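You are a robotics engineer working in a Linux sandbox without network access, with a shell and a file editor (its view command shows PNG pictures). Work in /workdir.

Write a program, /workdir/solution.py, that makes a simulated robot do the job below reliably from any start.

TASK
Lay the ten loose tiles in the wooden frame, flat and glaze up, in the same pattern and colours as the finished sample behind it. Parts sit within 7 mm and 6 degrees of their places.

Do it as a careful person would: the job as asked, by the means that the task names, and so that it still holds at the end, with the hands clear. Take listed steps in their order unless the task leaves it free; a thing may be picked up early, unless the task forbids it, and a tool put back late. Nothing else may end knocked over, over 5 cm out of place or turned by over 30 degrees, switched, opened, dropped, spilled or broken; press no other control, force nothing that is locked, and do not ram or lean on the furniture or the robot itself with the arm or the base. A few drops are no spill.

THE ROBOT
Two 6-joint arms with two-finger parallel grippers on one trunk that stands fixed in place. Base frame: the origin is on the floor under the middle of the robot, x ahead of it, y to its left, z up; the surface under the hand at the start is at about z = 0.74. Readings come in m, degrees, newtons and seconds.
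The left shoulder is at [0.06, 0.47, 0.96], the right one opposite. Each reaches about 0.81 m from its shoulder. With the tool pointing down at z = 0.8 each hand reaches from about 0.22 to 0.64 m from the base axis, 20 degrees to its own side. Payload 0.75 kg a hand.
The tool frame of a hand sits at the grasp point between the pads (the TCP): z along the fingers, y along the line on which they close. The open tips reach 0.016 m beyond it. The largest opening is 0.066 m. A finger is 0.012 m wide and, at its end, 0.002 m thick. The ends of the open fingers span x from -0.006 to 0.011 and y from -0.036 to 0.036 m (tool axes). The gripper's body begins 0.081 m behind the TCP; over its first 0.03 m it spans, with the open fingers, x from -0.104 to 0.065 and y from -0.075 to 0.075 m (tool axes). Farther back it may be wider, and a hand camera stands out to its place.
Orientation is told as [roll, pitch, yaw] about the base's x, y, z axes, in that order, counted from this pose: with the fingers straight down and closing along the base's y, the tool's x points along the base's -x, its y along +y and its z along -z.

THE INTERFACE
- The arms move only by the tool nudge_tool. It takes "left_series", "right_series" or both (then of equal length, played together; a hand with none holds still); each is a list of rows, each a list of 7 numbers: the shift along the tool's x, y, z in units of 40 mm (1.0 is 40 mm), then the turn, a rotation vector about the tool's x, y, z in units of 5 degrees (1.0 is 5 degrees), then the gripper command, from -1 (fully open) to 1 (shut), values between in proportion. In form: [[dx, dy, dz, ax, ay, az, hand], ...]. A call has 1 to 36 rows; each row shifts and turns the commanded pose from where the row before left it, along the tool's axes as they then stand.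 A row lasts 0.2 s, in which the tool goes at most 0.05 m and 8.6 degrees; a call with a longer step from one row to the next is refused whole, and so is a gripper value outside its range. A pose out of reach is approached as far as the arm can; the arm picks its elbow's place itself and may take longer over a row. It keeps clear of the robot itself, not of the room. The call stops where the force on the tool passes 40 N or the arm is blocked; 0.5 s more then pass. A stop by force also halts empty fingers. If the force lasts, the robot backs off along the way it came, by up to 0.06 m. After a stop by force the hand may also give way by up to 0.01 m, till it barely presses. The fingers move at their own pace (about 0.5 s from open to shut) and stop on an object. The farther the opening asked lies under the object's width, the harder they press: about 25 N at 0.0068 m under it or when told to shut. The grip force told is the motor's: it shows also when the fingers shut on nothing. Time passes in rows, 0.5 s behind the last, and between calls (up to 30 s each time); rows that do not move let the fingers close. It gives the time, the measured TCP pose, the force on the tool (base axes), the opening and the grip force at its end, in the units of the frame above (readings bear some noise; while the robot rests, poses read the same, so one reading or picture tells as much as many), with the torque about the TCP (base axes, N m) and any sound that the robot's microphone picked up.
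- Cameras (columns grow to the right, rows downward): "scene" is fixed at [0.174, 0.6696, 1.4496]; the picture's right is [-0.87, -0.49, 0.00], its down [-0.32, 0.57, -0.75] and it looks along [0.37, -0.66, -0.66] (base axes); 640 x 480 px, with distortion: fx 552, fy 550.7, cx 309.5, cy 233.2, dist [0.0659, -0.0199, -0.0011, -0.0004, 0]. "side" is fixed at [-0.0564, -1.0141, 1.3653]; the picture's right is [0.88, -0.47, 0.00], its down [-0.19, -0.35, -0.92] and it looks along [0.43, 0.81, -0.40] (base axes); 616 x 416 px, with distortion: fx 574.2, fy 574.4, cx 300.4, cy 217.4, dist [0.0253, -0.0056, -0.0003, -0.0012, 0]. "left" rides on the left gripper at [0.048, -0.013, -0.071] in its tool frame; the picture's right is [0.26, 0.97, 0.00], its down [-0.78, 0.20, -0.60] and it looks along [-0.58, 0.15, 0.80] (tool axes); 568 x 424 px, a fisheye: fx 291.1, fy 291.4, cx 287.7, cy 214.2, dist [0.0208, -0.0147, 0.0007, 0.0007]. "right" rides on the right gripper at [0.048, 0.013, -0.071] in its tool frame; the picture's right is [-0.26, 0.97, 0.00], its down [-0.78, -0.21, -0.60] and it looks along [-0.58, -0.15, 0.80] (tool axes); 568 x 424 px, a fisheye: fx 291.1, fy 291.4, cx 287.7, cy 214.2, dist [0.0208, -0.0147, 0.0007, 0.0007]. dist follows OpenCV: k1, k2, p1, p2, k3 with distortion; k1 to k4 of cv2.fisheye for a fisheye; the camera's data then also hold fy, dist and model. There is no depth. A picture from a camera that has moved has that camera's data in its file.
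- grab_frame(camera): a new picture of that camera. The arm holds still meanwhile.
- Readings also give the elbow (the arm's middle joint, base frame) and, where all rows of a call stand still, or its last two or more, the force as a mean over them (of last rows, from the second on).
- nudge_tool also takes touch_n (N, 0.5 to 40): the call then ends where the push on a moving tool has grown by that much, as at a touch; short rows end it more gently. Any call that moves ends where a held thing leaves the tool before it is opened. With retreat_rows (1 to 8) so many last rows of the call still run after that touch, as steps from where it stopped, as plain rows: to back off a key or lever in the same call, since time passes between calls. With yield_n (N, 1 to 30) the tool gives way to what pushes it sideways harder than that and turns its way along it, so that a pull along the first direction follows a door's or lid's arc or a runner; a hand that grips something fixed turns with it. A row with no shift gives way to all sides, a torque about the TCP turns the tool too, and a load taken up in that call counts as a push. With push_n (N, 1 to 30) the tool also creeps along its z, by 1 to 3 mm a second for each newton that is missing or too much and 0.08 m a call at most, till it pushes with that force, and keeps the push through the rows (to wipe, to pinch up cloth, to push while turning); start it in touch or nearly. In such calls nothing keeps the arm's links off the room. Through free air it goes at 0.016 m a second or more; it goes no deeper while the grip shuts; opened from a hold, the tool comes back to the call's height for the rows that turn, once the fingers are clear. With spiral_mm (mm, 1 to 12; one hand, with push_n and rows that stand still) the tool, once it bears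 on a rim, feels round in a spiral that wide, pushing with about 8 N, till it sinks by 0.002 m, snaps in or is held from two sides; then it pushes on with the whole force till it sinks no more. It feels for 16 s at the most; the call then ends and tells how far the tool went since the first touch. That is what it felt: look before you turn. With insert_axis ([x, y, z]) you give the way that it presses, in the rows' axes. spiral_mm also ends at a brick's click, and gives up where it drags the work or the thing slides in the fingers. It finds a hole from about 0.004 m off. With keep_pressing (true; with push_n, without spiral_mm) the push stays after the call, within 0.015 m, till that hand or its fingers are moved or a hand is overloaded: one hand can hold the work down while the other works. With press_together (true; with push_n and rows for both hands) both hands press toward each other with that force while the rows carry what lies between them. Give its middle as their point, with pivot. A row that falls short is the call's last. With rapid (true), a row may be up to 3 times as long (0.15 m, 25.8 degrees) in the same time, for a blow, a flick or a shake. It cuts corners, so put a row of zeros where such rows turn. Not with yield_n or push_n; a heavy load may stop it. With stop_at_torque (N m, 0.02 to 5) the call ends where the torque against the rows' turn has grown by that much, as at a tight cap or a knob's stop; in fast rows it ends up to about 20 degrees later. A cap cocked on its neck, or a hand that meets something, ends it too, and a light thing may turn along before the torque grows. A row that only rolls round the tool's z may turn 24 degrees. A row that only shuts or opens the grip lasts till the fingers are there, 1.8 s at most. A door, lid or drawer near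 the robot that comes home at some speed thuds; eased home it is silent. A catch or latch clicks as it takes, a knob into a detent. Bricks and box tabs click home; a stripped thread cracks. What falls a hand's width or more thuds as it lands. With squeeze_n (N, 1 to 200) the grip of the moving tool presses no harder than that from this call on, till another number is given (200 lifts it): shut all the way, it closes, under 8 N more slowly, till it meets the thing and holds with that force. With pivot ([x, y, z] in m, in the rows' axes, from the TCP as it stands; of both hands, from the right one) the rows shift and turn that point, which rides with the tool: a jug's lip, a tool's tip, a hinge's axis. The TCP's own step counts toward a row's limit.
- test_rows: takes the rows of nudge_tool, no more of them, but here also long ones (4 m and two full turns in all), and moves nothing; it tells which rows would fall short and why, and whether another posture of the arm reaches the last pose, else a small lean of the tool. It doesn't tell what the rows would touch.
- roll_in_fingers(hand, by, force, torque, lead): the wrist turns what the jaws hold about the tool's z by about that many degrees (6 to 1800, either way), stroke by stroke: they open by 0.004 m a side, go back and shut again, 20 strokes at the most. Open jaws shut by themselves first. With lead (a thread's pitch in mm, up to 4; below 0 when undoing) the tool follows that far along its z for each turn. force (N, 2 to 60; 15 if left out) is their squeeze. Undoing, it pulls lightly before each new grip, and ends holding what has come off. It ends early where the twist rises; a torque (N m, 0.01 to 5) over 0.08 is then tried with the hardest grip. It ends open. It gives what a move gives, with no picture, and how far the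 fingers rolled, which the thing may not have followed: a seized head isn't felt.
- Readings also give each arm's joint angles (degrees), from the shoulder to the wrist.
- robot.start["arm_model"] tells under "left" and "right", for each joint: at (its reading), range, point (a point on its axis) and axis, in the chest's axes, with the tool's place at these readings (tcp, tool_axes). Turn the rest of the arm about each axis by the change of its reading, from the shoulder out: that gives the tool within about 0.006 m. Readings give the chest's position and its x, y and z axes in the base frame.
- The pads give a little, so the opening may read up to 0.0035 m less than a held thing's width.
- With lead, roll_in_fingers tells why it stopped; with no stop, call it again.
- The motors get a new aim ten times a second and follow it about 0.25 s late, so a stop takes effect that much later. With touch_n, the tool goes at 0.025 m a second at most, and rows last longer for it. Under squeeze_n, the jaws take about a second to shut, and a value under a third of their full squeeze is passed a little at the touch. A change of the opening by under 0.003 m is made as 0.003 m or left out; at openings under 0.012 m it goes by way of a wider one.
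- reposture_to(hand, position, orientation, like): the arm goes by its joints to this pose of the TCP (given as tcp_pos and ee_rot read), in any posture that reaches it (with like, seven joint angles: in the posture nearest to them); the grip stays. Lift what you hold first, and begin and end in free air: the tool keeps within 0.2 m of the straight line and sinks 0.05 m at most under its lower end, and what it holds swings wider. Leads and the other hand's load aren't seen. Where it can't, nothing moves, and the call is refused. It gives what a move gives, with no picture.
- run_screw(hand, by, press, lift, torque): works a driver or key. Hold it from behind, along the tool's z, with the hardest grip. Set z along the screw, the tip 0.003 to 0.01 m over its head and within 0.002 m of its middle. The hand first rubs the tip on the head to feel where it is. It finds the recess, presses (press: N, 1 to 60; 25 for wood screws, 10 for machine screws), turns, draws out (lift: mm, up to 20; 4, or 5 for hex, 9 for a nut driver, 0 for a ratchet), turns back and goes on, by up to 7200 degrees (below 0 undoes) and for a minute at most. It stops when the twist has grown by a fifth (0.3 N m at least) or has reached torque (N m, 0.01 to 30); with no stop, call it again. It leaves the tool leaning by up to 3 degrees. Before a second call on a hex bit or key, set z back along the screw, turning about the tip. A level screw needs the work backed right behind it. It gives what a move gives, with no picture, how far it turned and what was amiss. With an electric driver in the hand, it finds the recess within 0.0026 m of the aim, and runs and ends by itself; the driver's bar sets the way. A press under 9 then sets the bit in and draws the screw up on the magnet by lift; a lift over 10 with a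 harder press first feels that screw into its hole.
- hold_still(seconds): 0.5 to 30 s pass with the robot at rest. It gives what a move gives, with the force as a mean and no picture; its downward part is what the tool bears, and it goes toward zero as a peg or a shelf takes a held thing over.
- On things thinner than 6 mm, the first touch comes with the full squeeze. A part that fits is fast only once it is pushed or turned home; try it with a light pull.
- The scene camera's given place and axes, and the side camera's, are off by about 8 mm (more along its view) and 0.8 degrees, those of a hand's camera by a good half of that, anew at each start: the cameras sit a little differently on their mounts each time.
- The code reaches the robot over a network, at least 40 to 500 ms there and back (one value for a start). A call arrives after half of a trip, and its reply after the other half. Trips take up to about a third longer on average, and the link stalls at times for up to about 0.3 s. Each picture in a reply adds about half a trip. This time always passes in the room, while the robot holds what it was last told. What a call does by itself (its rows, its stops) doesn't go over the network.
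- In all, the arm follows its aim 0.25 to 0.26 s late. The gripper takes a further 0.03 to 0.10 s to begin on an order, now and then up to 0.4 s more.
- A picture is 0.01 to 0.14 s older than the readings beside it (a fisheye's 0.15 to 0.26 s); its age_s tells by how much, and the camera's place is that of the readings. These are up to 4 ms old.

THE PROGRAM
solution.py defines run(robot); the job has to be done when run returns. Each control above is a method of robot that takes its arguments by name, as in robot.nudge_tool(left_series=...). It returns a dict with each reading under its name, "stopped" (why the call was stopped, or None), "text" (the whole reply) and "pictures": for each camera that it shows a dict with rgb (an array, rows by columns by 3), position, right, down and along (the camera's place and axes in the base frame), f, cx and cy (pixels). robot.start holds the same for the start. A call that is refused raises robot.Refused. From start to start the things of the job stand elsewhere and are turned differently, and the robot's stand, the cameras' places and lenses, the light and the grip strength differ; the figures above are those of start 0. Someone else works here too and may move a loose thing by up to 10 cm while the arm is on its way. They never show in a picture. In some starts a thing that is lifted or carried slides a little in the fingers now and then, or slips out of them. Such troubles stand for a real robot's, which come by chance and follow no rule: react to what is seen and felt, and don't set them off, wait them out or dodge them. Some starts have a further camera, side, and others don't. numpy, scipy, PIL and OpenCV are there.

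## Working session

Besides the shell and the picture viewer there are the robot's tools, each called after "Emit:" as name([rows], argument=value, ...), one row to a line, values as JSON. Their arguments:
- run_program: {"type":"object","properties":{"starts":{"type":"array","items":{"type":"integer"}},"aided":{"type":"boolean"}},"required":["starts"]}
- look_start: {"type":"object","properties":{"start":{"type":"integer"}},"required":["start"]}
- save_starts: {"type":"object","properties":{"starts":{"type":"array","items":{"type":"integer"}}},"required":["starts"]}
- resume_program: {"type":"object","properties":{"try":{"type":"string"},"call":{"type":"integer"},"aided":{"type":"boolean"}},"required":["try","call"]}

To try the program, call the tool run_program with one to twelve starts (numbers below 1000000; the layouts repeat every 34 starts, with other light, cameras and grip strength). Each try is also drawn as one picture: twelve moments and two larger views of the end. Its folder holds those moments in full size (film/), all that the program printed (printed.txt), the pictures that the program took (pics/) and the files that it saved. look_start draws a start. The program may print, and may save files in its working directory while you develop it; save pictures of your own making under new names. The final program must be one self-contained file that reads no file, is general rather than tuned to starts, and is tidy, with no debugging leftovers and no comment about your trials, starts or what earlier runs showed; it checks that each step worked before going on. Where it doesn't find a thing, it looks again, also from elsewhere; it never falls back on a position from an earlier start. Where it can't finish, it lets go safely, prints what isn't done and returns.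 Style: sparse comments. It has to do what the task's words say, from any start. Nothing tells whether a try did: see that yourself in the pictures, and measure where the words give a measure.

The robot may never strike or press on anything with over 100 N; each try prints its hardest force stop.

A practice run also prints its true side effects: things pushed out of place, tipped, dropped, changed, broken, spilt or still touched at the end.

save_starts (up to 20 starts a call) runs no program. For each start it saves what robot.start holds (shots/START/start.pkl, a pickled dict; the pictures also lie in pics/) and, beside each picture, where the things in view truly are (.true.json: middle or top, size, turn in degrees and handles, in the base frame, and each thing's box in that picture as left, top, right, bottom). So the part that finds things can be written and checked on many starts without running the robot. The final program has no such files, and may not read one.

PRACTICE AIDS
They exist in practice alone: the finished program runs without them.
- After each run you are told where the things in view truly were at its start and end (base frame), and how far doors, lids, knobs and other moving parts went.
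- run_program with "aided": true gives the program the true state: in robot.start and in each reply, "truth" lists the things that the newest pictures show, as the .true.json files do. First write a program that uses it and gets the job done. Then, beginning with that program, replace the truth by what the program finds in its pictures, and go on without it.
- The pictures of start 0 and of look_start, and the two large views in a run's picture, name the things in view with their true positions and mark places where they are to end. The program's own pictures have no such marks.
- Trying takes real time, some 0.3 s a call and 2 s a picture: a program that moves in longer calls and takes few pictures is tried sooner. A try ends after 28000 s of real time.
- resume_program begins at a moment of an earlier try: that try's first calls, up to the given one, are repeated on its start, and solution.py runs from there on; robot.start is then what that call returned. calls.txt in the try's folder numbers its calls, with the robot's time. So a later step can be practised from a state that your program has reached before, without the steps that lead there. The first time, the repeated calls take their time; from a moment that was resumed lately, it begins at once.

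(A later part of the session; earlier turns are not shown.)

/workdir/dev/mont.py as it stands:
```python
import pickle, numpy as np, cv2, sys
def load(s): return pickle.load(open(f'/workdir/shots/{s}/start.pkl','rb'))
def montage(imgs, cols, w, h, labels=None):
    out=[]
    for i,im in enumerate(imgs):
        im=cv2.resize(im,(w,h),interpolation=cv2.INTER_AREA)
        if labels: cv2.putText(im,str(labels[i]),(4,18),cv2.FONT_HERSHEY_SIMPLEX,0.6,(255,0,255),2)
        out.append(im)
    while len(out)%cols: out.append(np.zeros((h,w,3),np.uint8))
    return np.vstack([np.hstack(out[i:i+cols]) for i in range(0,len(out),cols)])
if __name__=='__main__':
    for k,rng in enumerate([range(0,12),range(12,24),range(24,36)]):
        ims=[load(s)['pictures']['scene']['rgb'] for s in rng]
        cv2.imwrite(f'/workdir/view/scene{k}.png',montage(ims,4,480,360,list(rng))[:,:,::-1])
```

```bash
cd /workdir; d=$(ls -d runs/*/ | tail -1); echo $d; cat $d/log.txt | sed 's/, / /g'
```

```text
runs/006_start0/
[1 2s] sync [0.05 0.6 -0.03 -0.03 0.34 -0.22] [20.25 -28.04 132.14 0.01 75.93 20.2]
[2 4s] sync [0.07 0.7 -0.07 0.19 0.27 0.13] [20.21 -28.04 132.15 0.02 75.93 20.16]
[3 7s] go  [480.0 -250.0 900.0] err [-4.7 -2.01 -9.14] [-0.58 1.5 -0.17] q-u [-0.11 0.44 0.8 0.35 0.51 -0.08] F [-4.5 -3.1 -0.3] 0.066
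[4 7s] look right 354 0.711 [-3.38 -3.55 -4.68 -4.83 -2.3 8.75]
[4 7s] tips [3.09 -3.3 1.85]
[5 9s] go  [480.0 -80.0 880.0] err [-4.51 -2.47 -10.41] [-0.76 1.09 -0.09] q-u [0.02 0.27 0.99 -0.01 0.21 0.27] F [-5.7 -5.0 0.5] 0.066
[6 9s] look right 480 0.656 [-1.96 0.62 0.17 0.15 0.36 0.2]
[6 9s] tips [-0.12 -0.26 -1.17]
[7 13s] go  [480.0 -200.0 840.0] err [-2.27 -1.28 -6.73] [-0.53 0.67 -0.06] q-u [0.16 0.3 -0.01 -0.38 -0.29 0.31] F [1.4 0.4 2.8] 0.066
[8 13s] look right 533 0.719 [-0.79 -0.19 0.61 0.15 0.01 0.06]
[8 13s] tips [-0.01 0.06 0.8]
[8 13s] [2.11 0.17 -0.31 -5.15 0.16 -4.74 3.47 -2.76 2.08 -0.07 -0.04 -0.08 2.97 0.23 0.2]
[9 15s] go hover [465.0 -225.0 787.0] err [-2.91 -1.11 -5.84] [-0.5 0.55 0.15] q-u [0.19 0.26 -0.06 -0.42 -0.0 0.16] F [1.8 0.3 2.0] 0.066
[10 15s] look right 357 0.682 [-0.78 0.57 -0.46 0.13 -0.22 0.17]
[10 15s]   tile 83 0.664 [465.3 -225.07 757.0] -85.939 [0.0 0.0 57.3] truth ([0.465 -0.225 0.757] -86.0 0)
[11 17s] go down [465.3 -225.07 756.0] err [-3.05 -0.83 -3.09] [-0.09 0.35 0.57] q-u [0.06 0.03 0.4 -0.28 0.47 -0.32] F [-4.4 -1.7 10.5] 0.066
[12 17s] look right 283 0.721 [-1.54 0.69 -0.24 0.1 -0.05 0.23]
[12 17s]   tile 127 0.537 [465.39 -225.14 757.0] -85.383 [0.0 0.0 57.3] truth ([0.465 -0.225 0.757] -86.0 0)
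[13 18s] shut 0.049 [463.48 -225.45 752.73] 25.2
[14 18s] look right 276 0.708 [-0.7 0.27 0.11 0.01 -0.14 0.03]
[14 18s]   tile 122 0.646 [462.96 -224.17 756.4] -85.902 [-0.41 -0.37 57.29] truth ([0.463 -0.225 0.757] -86.0 0)
[15 20s] go lift [463.44 -224.38 796.29] err [-3.58 -2.54 -7.7] [-0.57 0.85 -0.09] q-u [-0.15 1.88 0.15 -0.16 -0.37 -0.02] F [5.7 1.7 -5.6] 0.049
[16 20s] look right 241 0.653 [0.09 -0.07 -0.02 0.05 0.03 -0.1]
[16 20s]   tile 120 0.377 [460.3 -225.83 792.14] -86.093 [0.46 0.07 57.29] truth ([0.46 -0.226 0.793] -86.0 1)
[16 20s] rel [-3.09 -0.23 -1.98]
[17 27s] go carry [510.0 -40.0 800.0] err [-3.47 -4.79 -13.39] [-1.08 1.12 -0.17] q-u [-0.15 0.65 0.69 0.49 0.28 -0.27] F [-4.8 -6.8 2.2] 0.049
[18 27s] look right 259 0.339 [0.17 -0.26 -0.39 0.16 0.29 0.08]
[18 27s]   tile 88 0.411 [507.42 -45.04 789.4] -179.81 [1.12 1.08 57.27] truth ([0.507 -0.045 0.79] -180.0 2)
[18 27s] rel [-3.02 -0.25 -2.25]
[19 28s] go lower [510.0 -40.0 782.0] err [-2.52 -3.75 -8.64] [-0.83 0.92 -0.15] q-u [-0.16 0.32 0.42 0.69 0.45 -0.59] F [-5.8 -6.2 4.9] 0.049
[20 29s] go lower [510.0 -40.0 776.0] err [-1.18 -2.15 -3.21] [-0.45 0.52 0.06] q-u [-0.17 -0.17 0.43 0.57 0.3 -0.68] F [-5.6 -6.7 9.0] 0.049
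[21 30s] go lower [510.0 -40.0 772.0] err [-0.07 -0.88 0.52] [-0.19 0.14 0.04] q-u [-0.14 -0.42 0.31 0.34 0.34 -0.5] F [-6.8 -8.1 11.8] 0.049
[22 31s] go lower [510.0 -40.0 768.0] err [1.12 0.08 4.38] [-0.1 -0.23 0.28] q-u [-0.14 -0.73 0.29 0.1 0.3 -0.62] F [-6.1 -7.2 14.2] 0.049
[23 33s] go lower [510.0 -40.0 764.0] err [1.87 0.68 8.1] [-0.15 -0.46 0.47] q-u [-0.12 -1.04 0.23 0.07 0.46 -0.96] F [-8.2 -8.2 17.5] 0.049
[24 33s] look right 295 0.256 [-0.11 -0.3 0.21 0.2 0.06 -0.06]
[24 33s]   tile 86 0.592 [512.43 -39.88 776.14] -179.192 [-0.41 -0.22 57.29] truth ([0.512 -0.04 0.776] -179.0 0)
[24 33s] rel [-3.13 -0.3 -2.52]
[26 35s] go up [510.0 -40.0 800.0] err [-4.33 -3.88 -15.63] [-1.05 1.29 -0.05] q-u [0.1 2.4 0.1 0.42 -0.16 -0.1] F [4.7 5.1 -4.5] 0.056
[27 35s] look right 325 0.255 [0.36 0.23 -0.17 0.01 0.08 0.0]
[27 35s]   tile 90 0.532 [511.29 -45.29 769.0] -178.688 [0.0 0.0 57.3] truth ([0.512 -0.04 0.776] -179.0 0)
[28 39s] go hover [495.0 -317.0 787.0] err [-2.28 0.13 -4.68] [-0.16 0.38 -0.07] q-u [0.3 1.77 -0.09 -0.6 0.46 0.87] F [5.1 2.8 -5.2] 0.066
[29 39s] look right 179 0.475 [-0.73 -0.87 -0.23 -0.06 0.17 -0.13]
[29 39s]   tile 81 0.441 [495.01 -317.72 757.0] 94.811 [0.0 0.0 57.3] truth ([0.495 -0.317 0.757] 95.0 0)
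[30 40s] go down [495.01 -317.72 757.0] err [-4.31 0.28 -3.89] [-0.02 0.83 -0.07] q-u [0.31 -0.07 0.54 0.77 -0.38 -0.39] F [-4.9 -1.5 7.7] 0.066
[31 40s] look right 98 0.504 [-0.5 -0.44 -0.45 -0.06 0.01 -0.07]
[31 40s]   tile 80 0.298 [495.92 -317.48 757.0] 95.282 [0.0 0.0 57.3] truth ([0.495 -0.317 0.757] 95.0 0)
[32 42s] shut 0.049 [490.3 -315.2 753.06] 25.0
[33 42s] look right 104 0.482 [-0.45 -0.14 -0.08 -0.03 0.06 -0.04]
[33 42s]   tile 79 0.408 [501.39 -315.0 754.83] 94.785 [-4.02 -0.46 57.15] truth ([0.495 -0.315 0.757] 95.0 0)
[34 44s] go lift [501.67 -314.81 795.0] err [-4.94 -0.78 -6.42] [-0.27 1.01 0.13] q-u [0.19 1.68 0.68 0.31 0.01 -0.26] F [-0.3 0.7 -3.4] 0.049
[35 44s] look right 153 0.384 [0.18 -0.42 -0.11 -0.16 0.07 -0.02]
[35 44s]   tile 75 0.35 [510.68 -314.76 789.91] 93.28 [-5.59 0.26 57.02] truth ([0.502 -0.316 0.792] 95.0 0)
[35 44s] rel [-11.8 0.13 7.52]
[36 48s] go carry [485.0 35.0 800.0] err [-5.67 -3.03 -14.68] [-0.97 1.1 0.29] q-u [0.08 0.26 1.55 0.23 -0.62 0.24] F [-8.0 -10.4 1.5] 0.049
[37 48s] look right 571 0.15 [0.01 0.12 -0.47 -0.01 0.05 -0.01]
[37 48s]   tile 84 0.459 [486.85 32.72 783.5] 87.41 [-11.23 2.38 56.13] truth ([0.485 0.032 0.789] 90.0 1)
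[37 48s] rel [-5.09 0.65 5.73]
[38 49s] go lower [485.0 35.0 782.0] err [-4.13 -1.77 -9.34] [-0.62 0.9 -0.18] q-u [0.24 0.37 0.35 0.65 0.48 -0.13] F [-6.5 -9.0 5.3] 0.049
[39 50s] go lower [485.0 35.0 776.0] err [-1.89 0.17 -2.18] [0.03 0.37 -0.08] q-u [0.18 1.29 0.34 0.44 0.22 -0.05] F [1.4 3.0 -1.3] 0.049
[40 52s] go lower [485.0 35.0 772.0] err [-0.95 0.69 0.23] [-0.06 -0.0 0.25] q-u [0.2 -0.39 0.4 0.09 0.11 -0.22] F [-1.6 0.1 7.6] 0.049
[41 52s] go lower [485.0 35.0 768.0] err [-0.22 1.37 4.27] [-0.02 -0.36 0.46] q-u [0.23 -0.78 0.54 -0.2 0.08 -0.3] F [-5.8 -5.7 12.7] 0.049
[42 54s] go lower [485.0 35.0 764.0] err [0.79 2.25 8.08] [0.11 -0.72 0.47] q-u [0.26 -0.98 0.36 -0.63 0.21 -0.3] F [-7.0 -10.0 15.2] 0.049
[43 54s] look right 513 0.127 [-0.67 -0.76 0.34 0.02 0.08 -0.04]
[43 54s]   tile 64 0.561 [490.43 36.66 772.11] 89.115 [-10.35 0.88 56.35] truth ([0.49 0.037 0.776] 90.0 0)
[43 54s] rel [-3.98 0.16 3.65]
[45 57s] go up [485.0 35.0 800.0] err [-2.87 -3.89 -16.74] [-1.2 0.65 0.07] q-u [0.16 2.39 0.4 -0.34 -0.47 0.46] F [7.3 9.7 -3.6] 0.056
[46 57s] look right 547 0.141 [-0.09 0.16 -0.08 0.06 0.1 0.03]
[46 57s]   tile 76 0.531 [494.14 36.84 769.0] 89.511 [0.0 0.0 57.3] truth ([0.492 0.034 0.775] 92.0 12)
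[48 61s] go over [494.14 36.84 794.0] err [-3.74 -2.39 -12.45] [-0.93 0.86 -0.01] q-u [0.23 2.14 -0.08 -0.13 0.36 0.27] F [5.8 7.1 -2.8] 0.0
[49 62s] go press [494.14 36.84 770.0] err [8.93 -1.72 8.29] [0.75 -0.84 -0.57] q-u [-0.56 -0.69 -0.19 -0.22 -0.07 0.05] F [-1.0 -3.3 11.5] 0.0
[50 64s] go drag [504.14 36.84 770.0] err [7.61 -1.28 6.5] [0.86 -0.59 -0.5] q-u [-0.51 -0.55 -0.13 0.2 -0.52 -0.18] F [-2.8 -3.6 9.8] 0.0
[51 65s] go drag [514.14 36.84 770.0] err [7.26 -2.45 4.31] [0.62 -0.43 -0.67] q-u [-0.51 -0.4 -0.1 -0.1 -0.39 0.22] F [-3.1 -3.3 9.6] 0.0
[52 66s] go up [521.4 34.39 804.31] err [-3.58 -6.16 -18.85] [-1.41 1.15 -0.17] q-u [0.01 2.37 1.0 -0.39 -0.19 0.37] F [0.9 1.5 -4.1] 0.0
[53 66s] look right 388 0.114 [-0.11 0.19 -0.63 0.22 0.16 -0.09]
[53 66s]   tile 98 0.142 [504.23 29.67 769.0] 94.844 [0.0 0.0 57.3] truth ([0.497 0.027 0.774] 96.0 10)
[54 68s] go over [504.23 29.67 794.0] err [-3.73 -3.62 -14.49] [-0.8 0.82 0.31] q-u [-0.14 2.12 0.47 0.76 -0.33 -0.93] F [7.3 8.3 -2.7] 0.0
[55 69s] go press [504.23 29.67 766.0] err [9.15 -0.6 10.04] [1.09 -1.15 -0.34] q-u [-0.73 -0.83 -0.07 0.12 -0.55 -0.42] F [-0.1 -2.9 12.7] 0.0
[56 70s] go drag [514.23 29.67 766.0] err [6.88 -2.22 4.4] [0.85 -0.57 -0.62] q-u [-0.49 -0.53 0.26 -0.04 -0.9 0.19] F [-3.0 -4.5 9.0] 0.0
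[57 72s] go drag [524.23 29.67 766.0] err [2.38 -0.61 0.78] [0.52 -0.13 -0.54] q-u [-0.08 -0.31 0.33 -0.29 -0.63 0.73] F [-6.5 -7.2 9.5] 0.0
[58 73s] go up [526.61 29.07 796.78] err [-3.89 -2.12 -13.58] [-0.62 0.94 0.1] q-u [0.14 2.14 0.69 0.43 -0.4 -0.26] F [6.7 7.6 -4.1] 0.0
[59 73s] look right 374 0.112 [-0.06 -0.11 -0.43 0.22 0.1 -0.05]
[59 73s]   tile 92 0.054 [518.88 28.36 769.0] 91.73 [0.0 0.0 57.3] truth ([0.491 0.027 0.775] 91.0 13)
[60 74s] go over [518.88 28.36 794.0] err [-4.38 -4.36 -17.21] [-1.19 1.41 0.16] q-u [-0.16 2.45 0.02 0.97 0.5 -0.94] F [7.9 8.3 -3.7] 0.0
[61 76s] go press [518.88 28.36 766.0] err [2.6 -2.99 1.33] [-0.14 0.11 -0.18] q-u [-0.45 -0.47 0.23 0.46 0.55 -0.6] F [-5.0 -6.9 10.4] 0.0
[62 78s] go drag [518.88 38.36 766.0] err [7.12 -8.06 -1.34] [-0.22 -0.13 -0.63] q-u [-0.96 -0.36 0.63 -0.02 -0.35 -0.34] F [-5.9 -8.7 9.5] 0.0
[63 80s] go drag [518.88 48.36 766.0] err [9.59 -10.22 -1.12] [-0.18 -0.01 -0.99] q-u [-1.24 -0.38 0.59 0.1 -0.25 -0.31] F [-5.0 -8.0 8.6] 0.0
[64 81s] go up [528.47 38.14 794.88] err [-4.48 -4.3 -17.79] [-1.34 1.22 0.18] q-u [0.1 2.44 0.1 0.15 0.12 -0.27] F [5.6 6.7 -4.6] 0.0
[65 81s] look right 339 0.123 [-0.76 0.18 -1.89 0.31 0.43 -0.02]
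[65 81s]   tile 87 0.032 [516.53 48.83 769.0] 90.011 [0.0 0.0 57.3] truth ([0.488 0.028 0.775] 87.0 15)
[66 84s] go over [447.29 -45.29 799.0] err [-3.18 -3.4 -9.85] [-0.8 0.91 0.11] q-u [-0.14 1.94 0.11 0.92 0.03 -0.9] F [4.0 5.5 -4.2] 0.0
[67 86s] go down [447.29 -45.29 768.0] err [-3.33 -3.77 -8.71] [-0.61 0.82 -0.03] q-u [-0.14 0.3 0.73 0.33 -0.04 -0.16] F [-2.2 -2.6 3.4] 0.0
[68 88s] go push [462.29 -45.29 768.0] err [-4.72 -3.28 -9.95] [-0.99 0.99 -0.02] q-u [0.25 0.44 0.52 1.26 0.18 -1.08] F [-3.5 -4.2 2.9] 0.0
[69 90s] go push [477.29 -45.29 768.0] err [-4.49 -5.15 -10.94] [-0.99 1.08 0.03] q-u [0.04 0.36 0.86 0.9 0.16 -0.87] F [-3.8 -3.1 2.3] 0.0
[70 91s] go push [492.29 -45.29 768.0] err [-5.31 -3.09 -10.79] [-1.14 1.04 0.01] q-u [0.32 0.48 0.5 1.02 0.36 -0.92] F [-5.1 -4.6 2.0] 0.0
[71 93s] go push [507.29 -45.29 768.0] err [-6.87 -3.25 -12.32] [-1.17 1.12 0.18] q-u [0.38 0.46 0.84 0.44 0.6 -0.38] F [-8.5 -8.9 4.1] 0.0
[72 94s] go up [495.42 -48.54 785.68] err [-3.55 -4.66 -12.96] [-1.26 0.96 -0.06] q-u [-0.08 2.23 0.02 0.29 0.2 -0.37] F [6.2 6.3 -4.5] 0.0
[73 94s] look right 454 0.123 [0.1 -0.33 -0.33 -0.05 -0.01 0.01]
[73 94s]   tile 7 0.0 [558.29 -45.29 769.0] -178.688 [0.0 0.0 57.3] truth ([0.518 -0.083 0.757] -173.0 0)
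```

View /workdir/runs/006_start0/film.png

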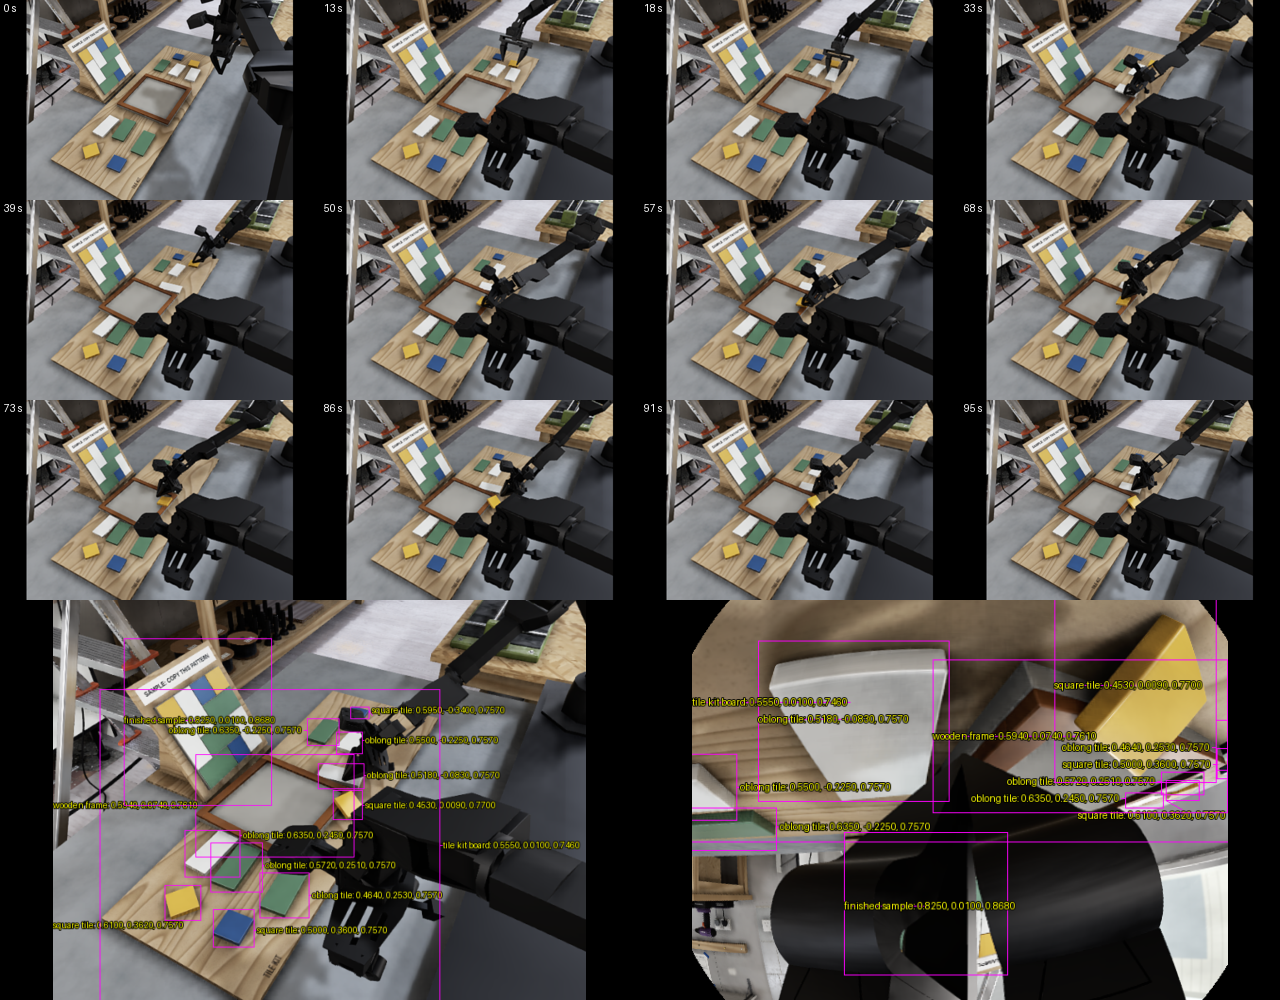

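```bash
cd /workdir/runs/006_start0; python3 - <<'EOF'
import sys,glob; sys.path.insert(0,'/workdir/dev')
from mont import *
f=sorted(glob.glob('o*.jpg')); f=[f[i] for i in(1,3,4,6,7,8,10,11,13)]
cv2.imwrite('/workdir/view/a.png',montage([cv2.imread(x) for x in f],3,520,390,f))
EOF
```

```text
(no output)
```

View /workdir/view/a.png

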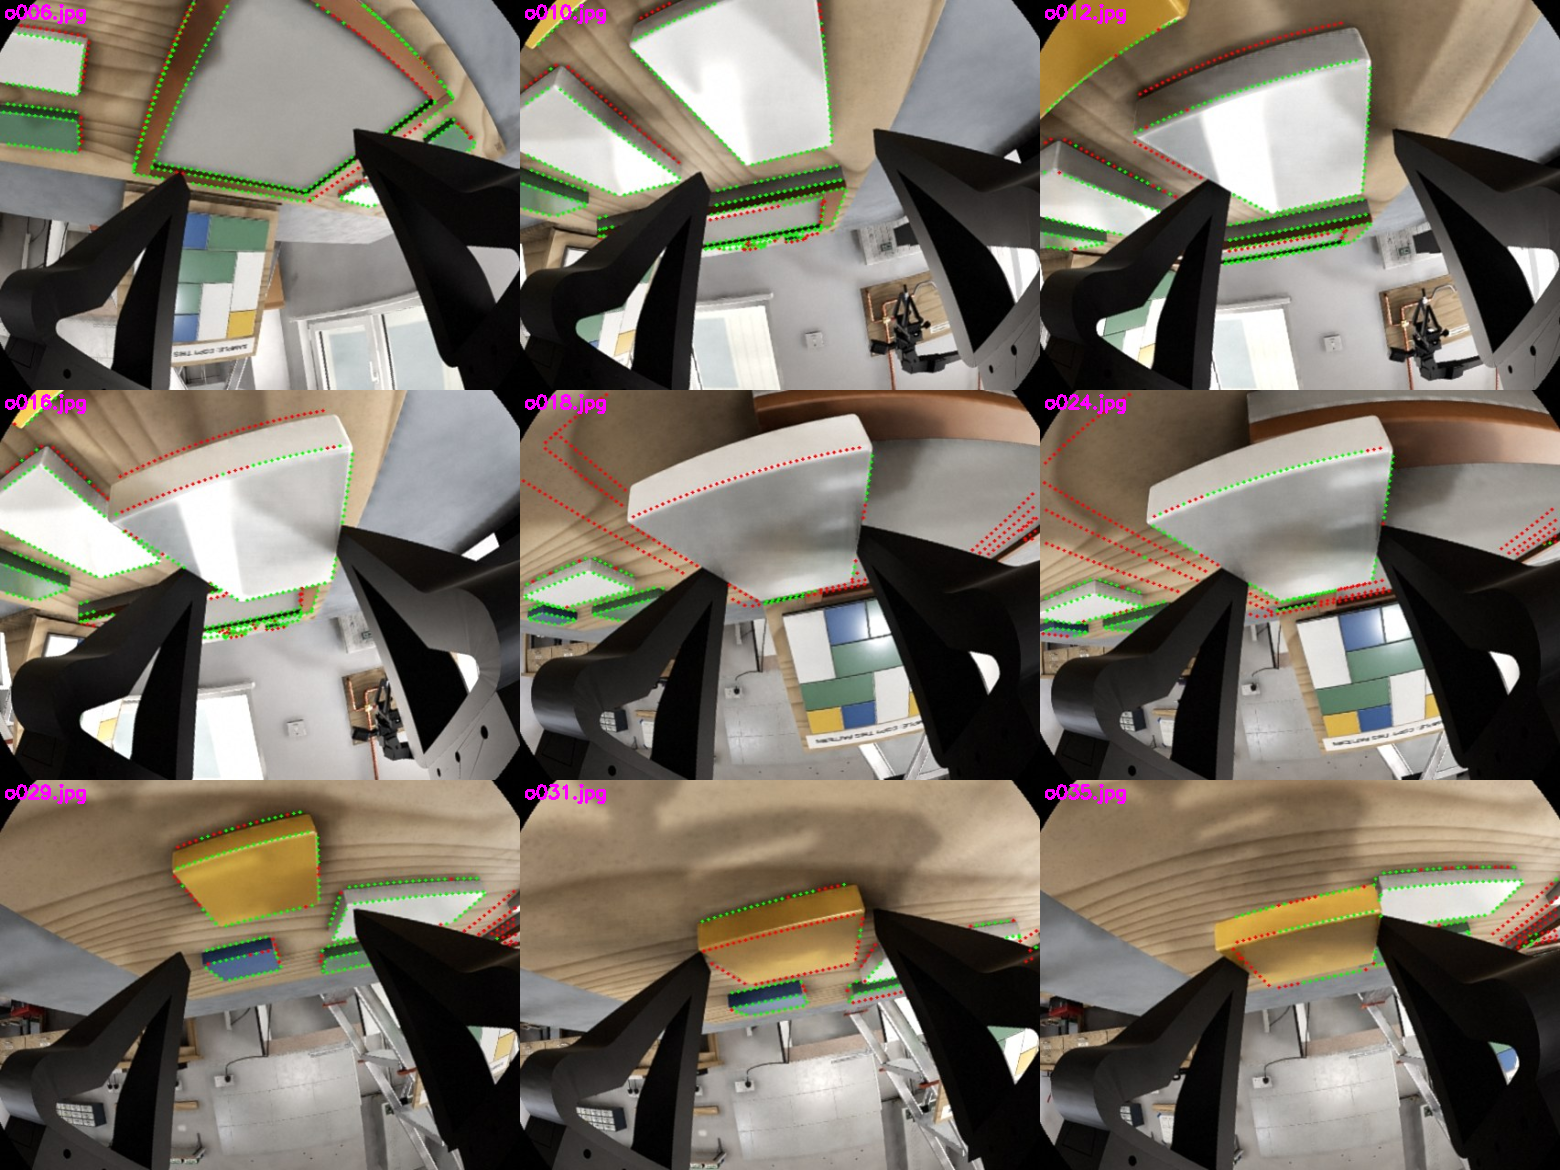

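```bash
cd /workdir; ls -la . dev runs; cat dev/build.sh; cat dev/p1_base.py dev/p2_vision.py
```

```text
.:
total 60
drwxr-xr-x  8 agent agent  4096 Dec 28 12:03 .
drwxr-xr-x 22 root  root   4096 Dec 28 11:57 ..
drwxr-xr-x  3 agent agent  4096 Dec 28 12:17 dev
drwxr-xr-x  2 agent agent  4096 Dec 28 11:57 pics
drwxr-xr-x  8 agent agent  4096 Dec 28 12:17 runs
drwxr-xr-x 42 agent agent  4096 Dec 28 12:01 shots
-rw-r--r--  1 agent agent 26907 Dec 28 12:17 solution.py
drwxr-xr-x  3 agent agent  4096 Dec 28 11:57 start0
drwxr-xr-x  2 agent agent  4096 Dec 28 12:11 view

dev:
total 604
drwxr-xr-x 3 agent agent   4096 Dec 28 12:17 .
drwxr-xr-x 8 agent agent   4096 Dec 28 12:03 ..
drwxr-xr-x 2 agent agent   4096 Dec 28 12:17 __pycache__
-rwxr-xr-x 1 agent agent    174 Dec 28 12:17 build.sh
-rw-r--r-- 1 agent agent   1843 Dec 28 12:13 cal1.py
-rw-r--r-- 1 agent agent   2151 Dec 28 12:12 cal2.py
-rw-r--r-- 1 agent agent    635 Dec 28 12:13 cal3.py
-rw-r--r-- 1 agent agent   1704 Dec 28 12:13 cal4.py
-rw-r--r-- 1 agent agent   1166 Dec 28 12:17 dbg.py
-rw-r--r-- 1 agent agent   5516 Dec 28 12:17 e1.py
-rw-r--r-- 1 agent agent   2208 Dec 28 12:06 kin.py
-rw-r--r-- 1 agent agent    781 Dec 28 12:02 mont.py
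-rw-r--r-- 1 agent agent   1772 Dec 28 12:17 p1_base.py
-rw-r--r-- 1 agent agent  11572 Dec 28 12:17 p2_vision.py
-rw-r--r-- 1 agent agent   8041 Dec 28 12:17 p3_arm.py
-rw-r--r-- 1 agent agent 521631 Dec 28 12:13 poses.pkl
-rw-r--r-- 1 agent agent   2585 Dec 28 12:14 tips.py
-rw-r--r-- 1 agent agent    955 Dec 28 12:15 tips2.py
-rw-r--r-- 1 agent agent   7749 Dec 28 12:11 vis0.py

runs:
total 32
drwxr-xr-x 8 agent agent 4096 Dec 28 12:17 .
drwxr-xr-x 8 agent agent 4096 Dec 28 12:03 ..
drwxr-xr-x 3 agent agent 4096 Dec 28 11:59 002_start1
drwxr-xr-x 4 agent agent 4096 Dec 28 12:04 004_start0
drwxr-xr-x 4 agent agent 4096 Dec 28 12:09 005_start0
drwxr-xr-x 4 agent agent 4096 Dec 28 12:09 005_start1
drwxr-xr-x 4 agent agent 4096 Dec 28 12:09 005_start8
drwxr-xr-x 4 agent agent 4096 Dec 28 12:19 006_start0
#!/bin/bash
cd /workdir/dev; python3 - "$@" <<'PY'
import sys
open('/workdir/solution.py','w').write('\n\n\n'.join(open(f).read().strip('\n') for f in sys.argv[1:])+'\n')
PY
import itertools

import cv2
import numpy as np
from scipy.spatial.transform import Rotation

DEG = np.pi / 180
UP = np.array([0.0, 0.0, 1.0])

# The kit, in metres.
BOARD_Z, FLOOR_Z, RAIL_Z = 0.752, 0.764, 0.771
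FRAME_OUT, FRAME_IN = 0.122, 0.1043
CELLS, PITCH, WIDTH, THICK = 4, 0.052, 0.050, 0.010
COLOURS = ("white", "yellow", "green", "blue")
PAINT = {  # top face, side face
    "wood": [(190, 163, 122), (130, 105, 75)],
    "rail": [(135, 78, 45), (80, 45, 25)],
    "floor": [(145, 143, 138), (100, 98, 95)],
    "white": [(232, 232, 229), (150, 147, 142)],
    "yellow": [(215, 172, 55), (170, 128, 42)],
    "green": [(88, 135, 98), (52, 80, 57)],
    "blue": [(48, 80, 140), (33, 46, 82)],
}

# The hand, in its tool frame. TIP lies between the fingers' lowest corners when the tool leans.
TIP = np.array([0.0098, 0.0, 0.0157])
TOOL_DOWN = np.diag([-1.0, 1.0, -1.0])
OPEN = 0.066


def turn(v):
    return cv2.Rodrigues(np.asarray(v, float))[0]


def turn_of(R):
    return Rotation.from_matrix(R).as_rotvec()


def about_z(a):
    return turn([0, 0, a])


def heading(a):
    return np.array([np.cos(a), np.sin(a), 0.0])


def wrap(a, period=2 * np.pi):
    return (a + period / 2) % period - period / 2


def leaning(azimuth, lean):
    """Tool axes with the fingers leaning out toward azimuth and closing on a level line."""
    return about_z(azimuth) @ turn([0, -lean, 0]) @ TOOL_DOWN


class Box:
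    def __init__(self, p, R, half, paint):
        self.p, self.R, self.half, self.paint = np.array(p, float), R, np.array(half, float), paint

    @property
    def yaw(self):
        return np.arctan2(self.R[1, 0], self.R[0, 0])

    def corners(self):
        return self.p + (np.array(list(itertools.product((-1, 1), repeat=3))) * self.half) @ self.R.T
TONE = (np.array([[0.2, 0.2, 0.2], [0.8, -0.8, 0.0], [0.4, 0.4, -0.8]]).T).astype(np.float32)


def tone(rgb):
    """Log brightness, red-green and yellow-blue: steps in these ignore gain and colour cast."""
    return np.log(np.asarray(rgb, np.float32) + 14) @ TONE


class View:
    def __init__(self, pic):
        self.rgb = np.asarray(pic["rgb"], np.float32)
        self.size = np.array(self.rgb.shape[1::-1])
        self.f = np.array([pic["f"], pic.get("fy", pic["f"])], float)
        self.c = np.array([pic["cx"], pic["cy"]], float)
        self.k = np.r_[np.asarray(pic.get("dist", []), float), np.zeros(5)][:5]
        self.fisheye = pic.get("model") == "fisheye"
        self.p = np.array(pic["position"], float)
        self.R = Rotation.from_matrix(np.array([pic["right"], pic["down"], pic["along"]]).T).as_matrix()
        soft = cv2.GaussianBlur(self.rgb, (0, 0), 1)
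        top = soft.max(2)
        level = np.percentile(top, 75)
        robot = ((top < 0.3 * level) & (top - soft.min(2) < 0.09 * level)).astype(np.uint8)
        robot = cv2.morphologyEx(robot, cv2.MORPH_OPEN, np.ones((7, 7), np.uint8))
        self.hidden = cv2.dilate(robot, np.ones((5, 5), np.uint8)).astype(np.float32)

    def pixels(self, points):
        x, y, z = np.moveaxis((points - self.p) @ self.R, -1, 0)
        k = self.k
        if self.fisheye:
            r = np.hypot(x, y) + 1e-12
            a = np.arctan2(r, z)
            s = np.minimum(a * a, 2.2)
            g = a * (1 + s * (k[0] + s * (k[1] + s * (k[2] + s * k[3])))) / r
            return np.stack([x * g, y * g], -1) * self.f + self.c
        z = np.maximum(z, 1e-3)
        x, y = x / z, y / z
        s = np.minimum(x * x + y * y, 1.5)
        g = 1 + s * (k[0] + s * (k[1] + s * k[4]))
        return np.stack([x * g + 2 * k[2] * x * y + k[3] * (s + 2 * x * x),
                         y * g + 2 * k[3] * x * y + k[2] * (s + 2 * y * y)], -1) * self.f + self.c

    def rays(self, px):
        K = np.array([[self.f[0], 0, self.c[0]], [0, self.f[1], self.c[1]], [0, 0, 1]])
        px = np.asarray(px, float).reshape(-1, 1, 2)
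        flat = cv2.fisheye.undistortPoints(px, K, self.k[:4]) if self.fisheye else cv2.undistortPoints(px, K, self.k)
        d = np.c_[flat.reshape(-1, 2), np.ones(len(px))]
        return d / np.linalg.norm(d, axis=1)[:, None] @ self.R.T


def sample(image, px, fill=0):
    px = px.astype(np.float32)
    return cv2.remap(image, px[..., 0], px[..., 1], cv2.INTER_LINEAR, borderValue=fill)


def cast(origin, rays, boxes):
    """Distance, box index and face kind (0 top, 1 side) of each ray's first hit."""
    reach, who, side = np.full(len(rays), np.inf), np.full(len(rays), -1), np.zeros(len(rays), int)
    for i, box in enumerate(boxes):
        d = rays @ box.R
        d[np.abs(d) < 1e-9] = 1e-9
        o = (origin - box.p) @ box.R
        near, far = (-np.sign(d) * box.half - o) / d, (np.sign(d) * box.half - o) / d
        t = near.max(1)
        hit = (t < far.min(1)) & (t > 0) & (t < reach)
        reach[hit], who[hit], side[hit] = t[hit], i, near.argmax(1)[hit] != 2
    return reach, who, side


def outline(box, view, pitch):
    """Points and directions along a box's level edges, evenly spaced in the picture."""
    points, ways, names = [], [], []
    for name, (level, axis, sign) in enumerate(itertools.product((1, -1), (0, 1), (1, -1))):
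        out = sign * box.R[:, 1 - axis]
        middle = box.p + out * box.half[1 - axis] + level * box.R[:, 2] * box.half[2]
        if level < 0 and (view.p - middle) @ out < 0:
            continue
        u = np.linspace(-1, 1, 25) * (box.half[axis] - 0.002)
        px = view.pixels(middle + u[:, None] * box.R[:, axis])
        run = np.r_[0, np.cumsum(np.minimum(np.linalg.norm(np.diff(px, axis=0), axis=1), 100))]
        n = int(run[-1] / pitch) + 1
        u = np.interp((np.arange(n) + 0.5) / n * run[-1], run, u)
        points.append(middle + u[:, None] * box.R[:, axis])
        ways.append(np.tile(box.R[:, axis], (n, 1)))
        names.append(np.full(n, name))
    return np.vstack(points), np.vstack(ways), np.concatenate(names)


class Edges:
    """Visible model edges of the chosen boxes, each point with its best matches across the edge."""

    def __init__(self, view, boxes, chosen, reach):
        pitch = (7 if view.fisheye else 3.5) * (1.6 if reach > 20 else 1)
        parts = [outline(box, view, pitch) for box in chosen]
        points, ways, name = (np.concatenate([part[k] for part in parts]) for k in range(3))
        owner = np.concatenate([np.full(len(part[0]), boxes.index(box)) for box, part in zip(chosen, parts)])
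        px = view.pixels(points)
        distance = np.linalg.norm(points - view.p, axis=1)
        keep = (px > 3).all(1) & (px < view.size - 4).all(1) & ((points - view.p) @ view.R[:, 2] > 0.3 * distance)
        self.count = 0
        if keep.sum() < 4:
            return
        keep[keep] = sample(view.hidden, px[None, keep], 1)[0] == 0
        if keep.sum() < 4:
            return
        points, ways, name, owner, px, distance = (a[keep] for a in (points, ways, name, owner, px, distance))
        along = view.pixels(points + ways * 1e-4) - px
        along /= np.linalg.norm(along, axis=1)[:, None] + 1e-12
        normal = along[:, ::-1] * [1, -1]
        _, who1, side1 = cast(view.p, view.rays(px + normal * 1.2), boxes)
        _, who0, side0 = cast(view.p, view.rays(px - normal * 1.2), boxes)
        clear = cast(view.p, (points - view.p) / distance[:, None], boxes)[0] > distance - 0.0015
        paints = np.array([PAINT[box.paint] for box in boxes] + [PAINT["wood"]], float)
        glared = paints.copy()
        glazed = [i for i, box in enumerate(boxes) if box.paint in COLOURS]
        glared[glazed, 0] = 0.25 * paints[glazed, 0] + 0.75 * 235
        steps = np.array([tone(p)[who1, side1] - tone(p)[who0, side0] for p in (paints, glared)])
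        keep = clear & ((who1 == owner) | (who0 == owner)) & (np.linalg.norm(steps[0], axis=1) > 0.1)
        if keep.sum() < 4:
            return
        self.points, self.name, self.owner, self.px, self.normal = (a[keep] for a in (points, name, owner, px, normal))
        self.count = len(self.points)
        self.match(view, along[keep], steps[:, keep], reach)
        self.slope = np.stack([((view.pixels(self.points + d * 1e-5) - self.px) * self.normal).sum(1) * 1e5
                               for d in np.eye(3)], 1)

    def match(self, view, along, steps, reach):
        u = np.arange(-reach - 3, reach + 3.1, 0.5)
        line = self.px[:, None] + u[None, :, None] * self.normal[:, None]
        profile = sum(sample(view.rgb, line + a * along[:, None]) for a in (-1.5, 0, 1.5)) / 3
        tones = tone(profile)
        sharp = np.linalg.norm(profile[:, 7:-5] - profile[:, 5:-7] + profile[:, 8:-4] - profile[:, 4:-8], axis=2)
        seen = (tones[:, 8:-4] + tones[:, 10:-2] - tones[:, 4:-8] - tones[:, 2:-10]) / 2
        strength = np.linalg.norm(seen, axis=2) + 1e-6
        score = 0
        for step, trust in zip(steps, (1, 0.7)):
            size = np.linalg.norm(step, axis=1)[:, None] + 1e-6
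            agree = (seen * step[:, None]).sum(2) / (strength * size)
            score = np.maximum(score, trust * np.clip((agree - 0.35) / 0.5, 0, 1)
                               * np.clip(strength / (0.5 * np.maximum(size, 0.2)) - 0.15, 0, 1))
        peak = np.zeros_like(sharp, bool)
        peak[:, 1:-1] = (sharp[:, 1:-1] >= sharp[:, :-2]) & (sharp[:, 1:-1] > sharp[:, 2:])
        score = score * peak * np.clip(sharp / 25, 0, 1) * (sample(view.hidden, line, 1)[:, 6:-6] == 0)
        rows = np.arange(self.count)[:, None]
        best = np.argsort(-score, axis=1)[:, :4]
        i = np.clip(best, 1, sharp.shape[1] - 2)
        a, b, c = sharp[rows, i - 1], sharp[rows, i], sharp[rows, i + 1]
        self.offset = u[6:-6][i] + 0.5 * np.clip(0.5 * (a - c) / np.minimum(a - 2 * b + c, -1e-6), -1, 1)
        self.score = score[rows, best]

    def settle(self, J, centre, guesses, widths, weight=0.3):
        """Anneal from each guess toward the matches under a unit prior about centre; keep the best."""
        outer = (J[:, :, None] * J[:, None]).reshape(self.count, -1)
        eye = np.eye(len(centre))
        for width in widths:
            pull = self.nearness(guesses @ J.T, width)
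            total = pull.sum(2)
            target = (pull * self.offset).sum(2) / (total + 1e-9)
            total = total / (total + 0.25) * weight / max(width * width / 2, 0.6)
            info = (total @ outer).reshape(-1, *eye.shape) + eye
            guesses = np.linalg.solve(info, ((total * target) @ J + centre)[..., None])[..., 0]
        fits = self.nearness(guesses @ J.T, widths[-1]).max(2)
        best = (fits.sum(1) * weight - 0.25 * ((guesses - centre) ** 2).sum(1)).argmax()
        self.fit, self.info = fits[best], info[best]
        return guesses[best]

    def nearness(self, shifts, width):
        return self.score * np.exp(-0.5 * np.minimum(((self.offset - shifts[:, :, None]) / width) ** 2, 60))


def align(view, boxes, chosen, free, levels, riding=None):
    """Shift and turn the view and boxes named in free onto the picture's edges.

    free maps each to a 6 x k root of its pose covariance; levels are (reach in px, guesses);
    riding is a box that moves with the camera. Returns the last edges, or None if none show.
    """
    rng = np.random.default_rng(0)
    ends = np.cumsum([0] + [root.shape[1] for root in free.values()])
    moved = np.zeros(ends[-1])
    edges = None
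    for reach, tries in levels:
        edges = Edges(view, boxes, chosen, reach)
        if not edges.count:
            return None
        columns = []
        for thing, root in free.items():
            twist = np.c_[edges.slope, np.cross(edges.points - thing.p, edges.slope)] @ root
            if thing is view:
                columns.append(-twist * (edges.owner != (boxes.index(riding) if riding else -1))[:, None])
            else:
                columns.append(twist * (edges.owner == boxes.index(thing))[:, None])
        J = np.hstack(columns)
        guesses = rng.normal(size=(tries, len(moved)))
        guesses[0] = 0
        guesses *= min(1.3, 0.45 * reach / (np.sqrt(((guesses @ J.T) ** 2).mean()) + 1e-9))
        step = edges.settle(J, -moved, guesses, np.geomspace(max(reach / 4, 1.3), max(reach / 25, 1.1), 9))
        moved += step
        for (thing, root), a, b in zip(free.items(), ends, ends[1:]):
            twist = root @ step[a:b]
            Q, pivot = turn(twist[3:]), thing.p
            for part in [thing] + ([riding] if thing is view and riding else []):
                part.p, part.R = pivot + Q @ (part.p - pivot) + twist[:3], Q @ part.R
    spread = np.linalg.inv(edges.info)
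    edges.spread = {thing: root @ spread[a:b, a:b] @ root.T for (thing, root), a, b in zip(free.items(), ends, ends[1:])}
    return edges


def flat_root(shift, spin):
    return np.eye(6)[:, [0, 1, 5]] * [shift, shift, spin]


def full_root(shift, spin):
    return np.diag([shift] * 3 + [spin] * 3)


def frame_boxes(centre, yaw):
    """The frame's backer and its four rails."""
    boxes = [Box([*centre[:2], (BOARD_Z + FLOOR_Z) / 2], about_z(yaw),
                 [FRAME_OUT, FRAME_OUT, (FLOOR_Z - BOARD_Z) / 2], "floor")]
    for k in range(4):
        a = yaw + k * np.pi / 2
        boxes.append(Box(np.r_[centre[:2], (FLOOR_Z + RAIL_Z) / 2] + heading(a) * (FRAME_IN + FRAME_OUT) / 2, about_z(a),
                         [(FRAME_OUT - FRAME_IN) / 2, FRAME_OUT, (RAIL_Z - FLOOR_Z) / 2], "rail"))
    return boxes
```

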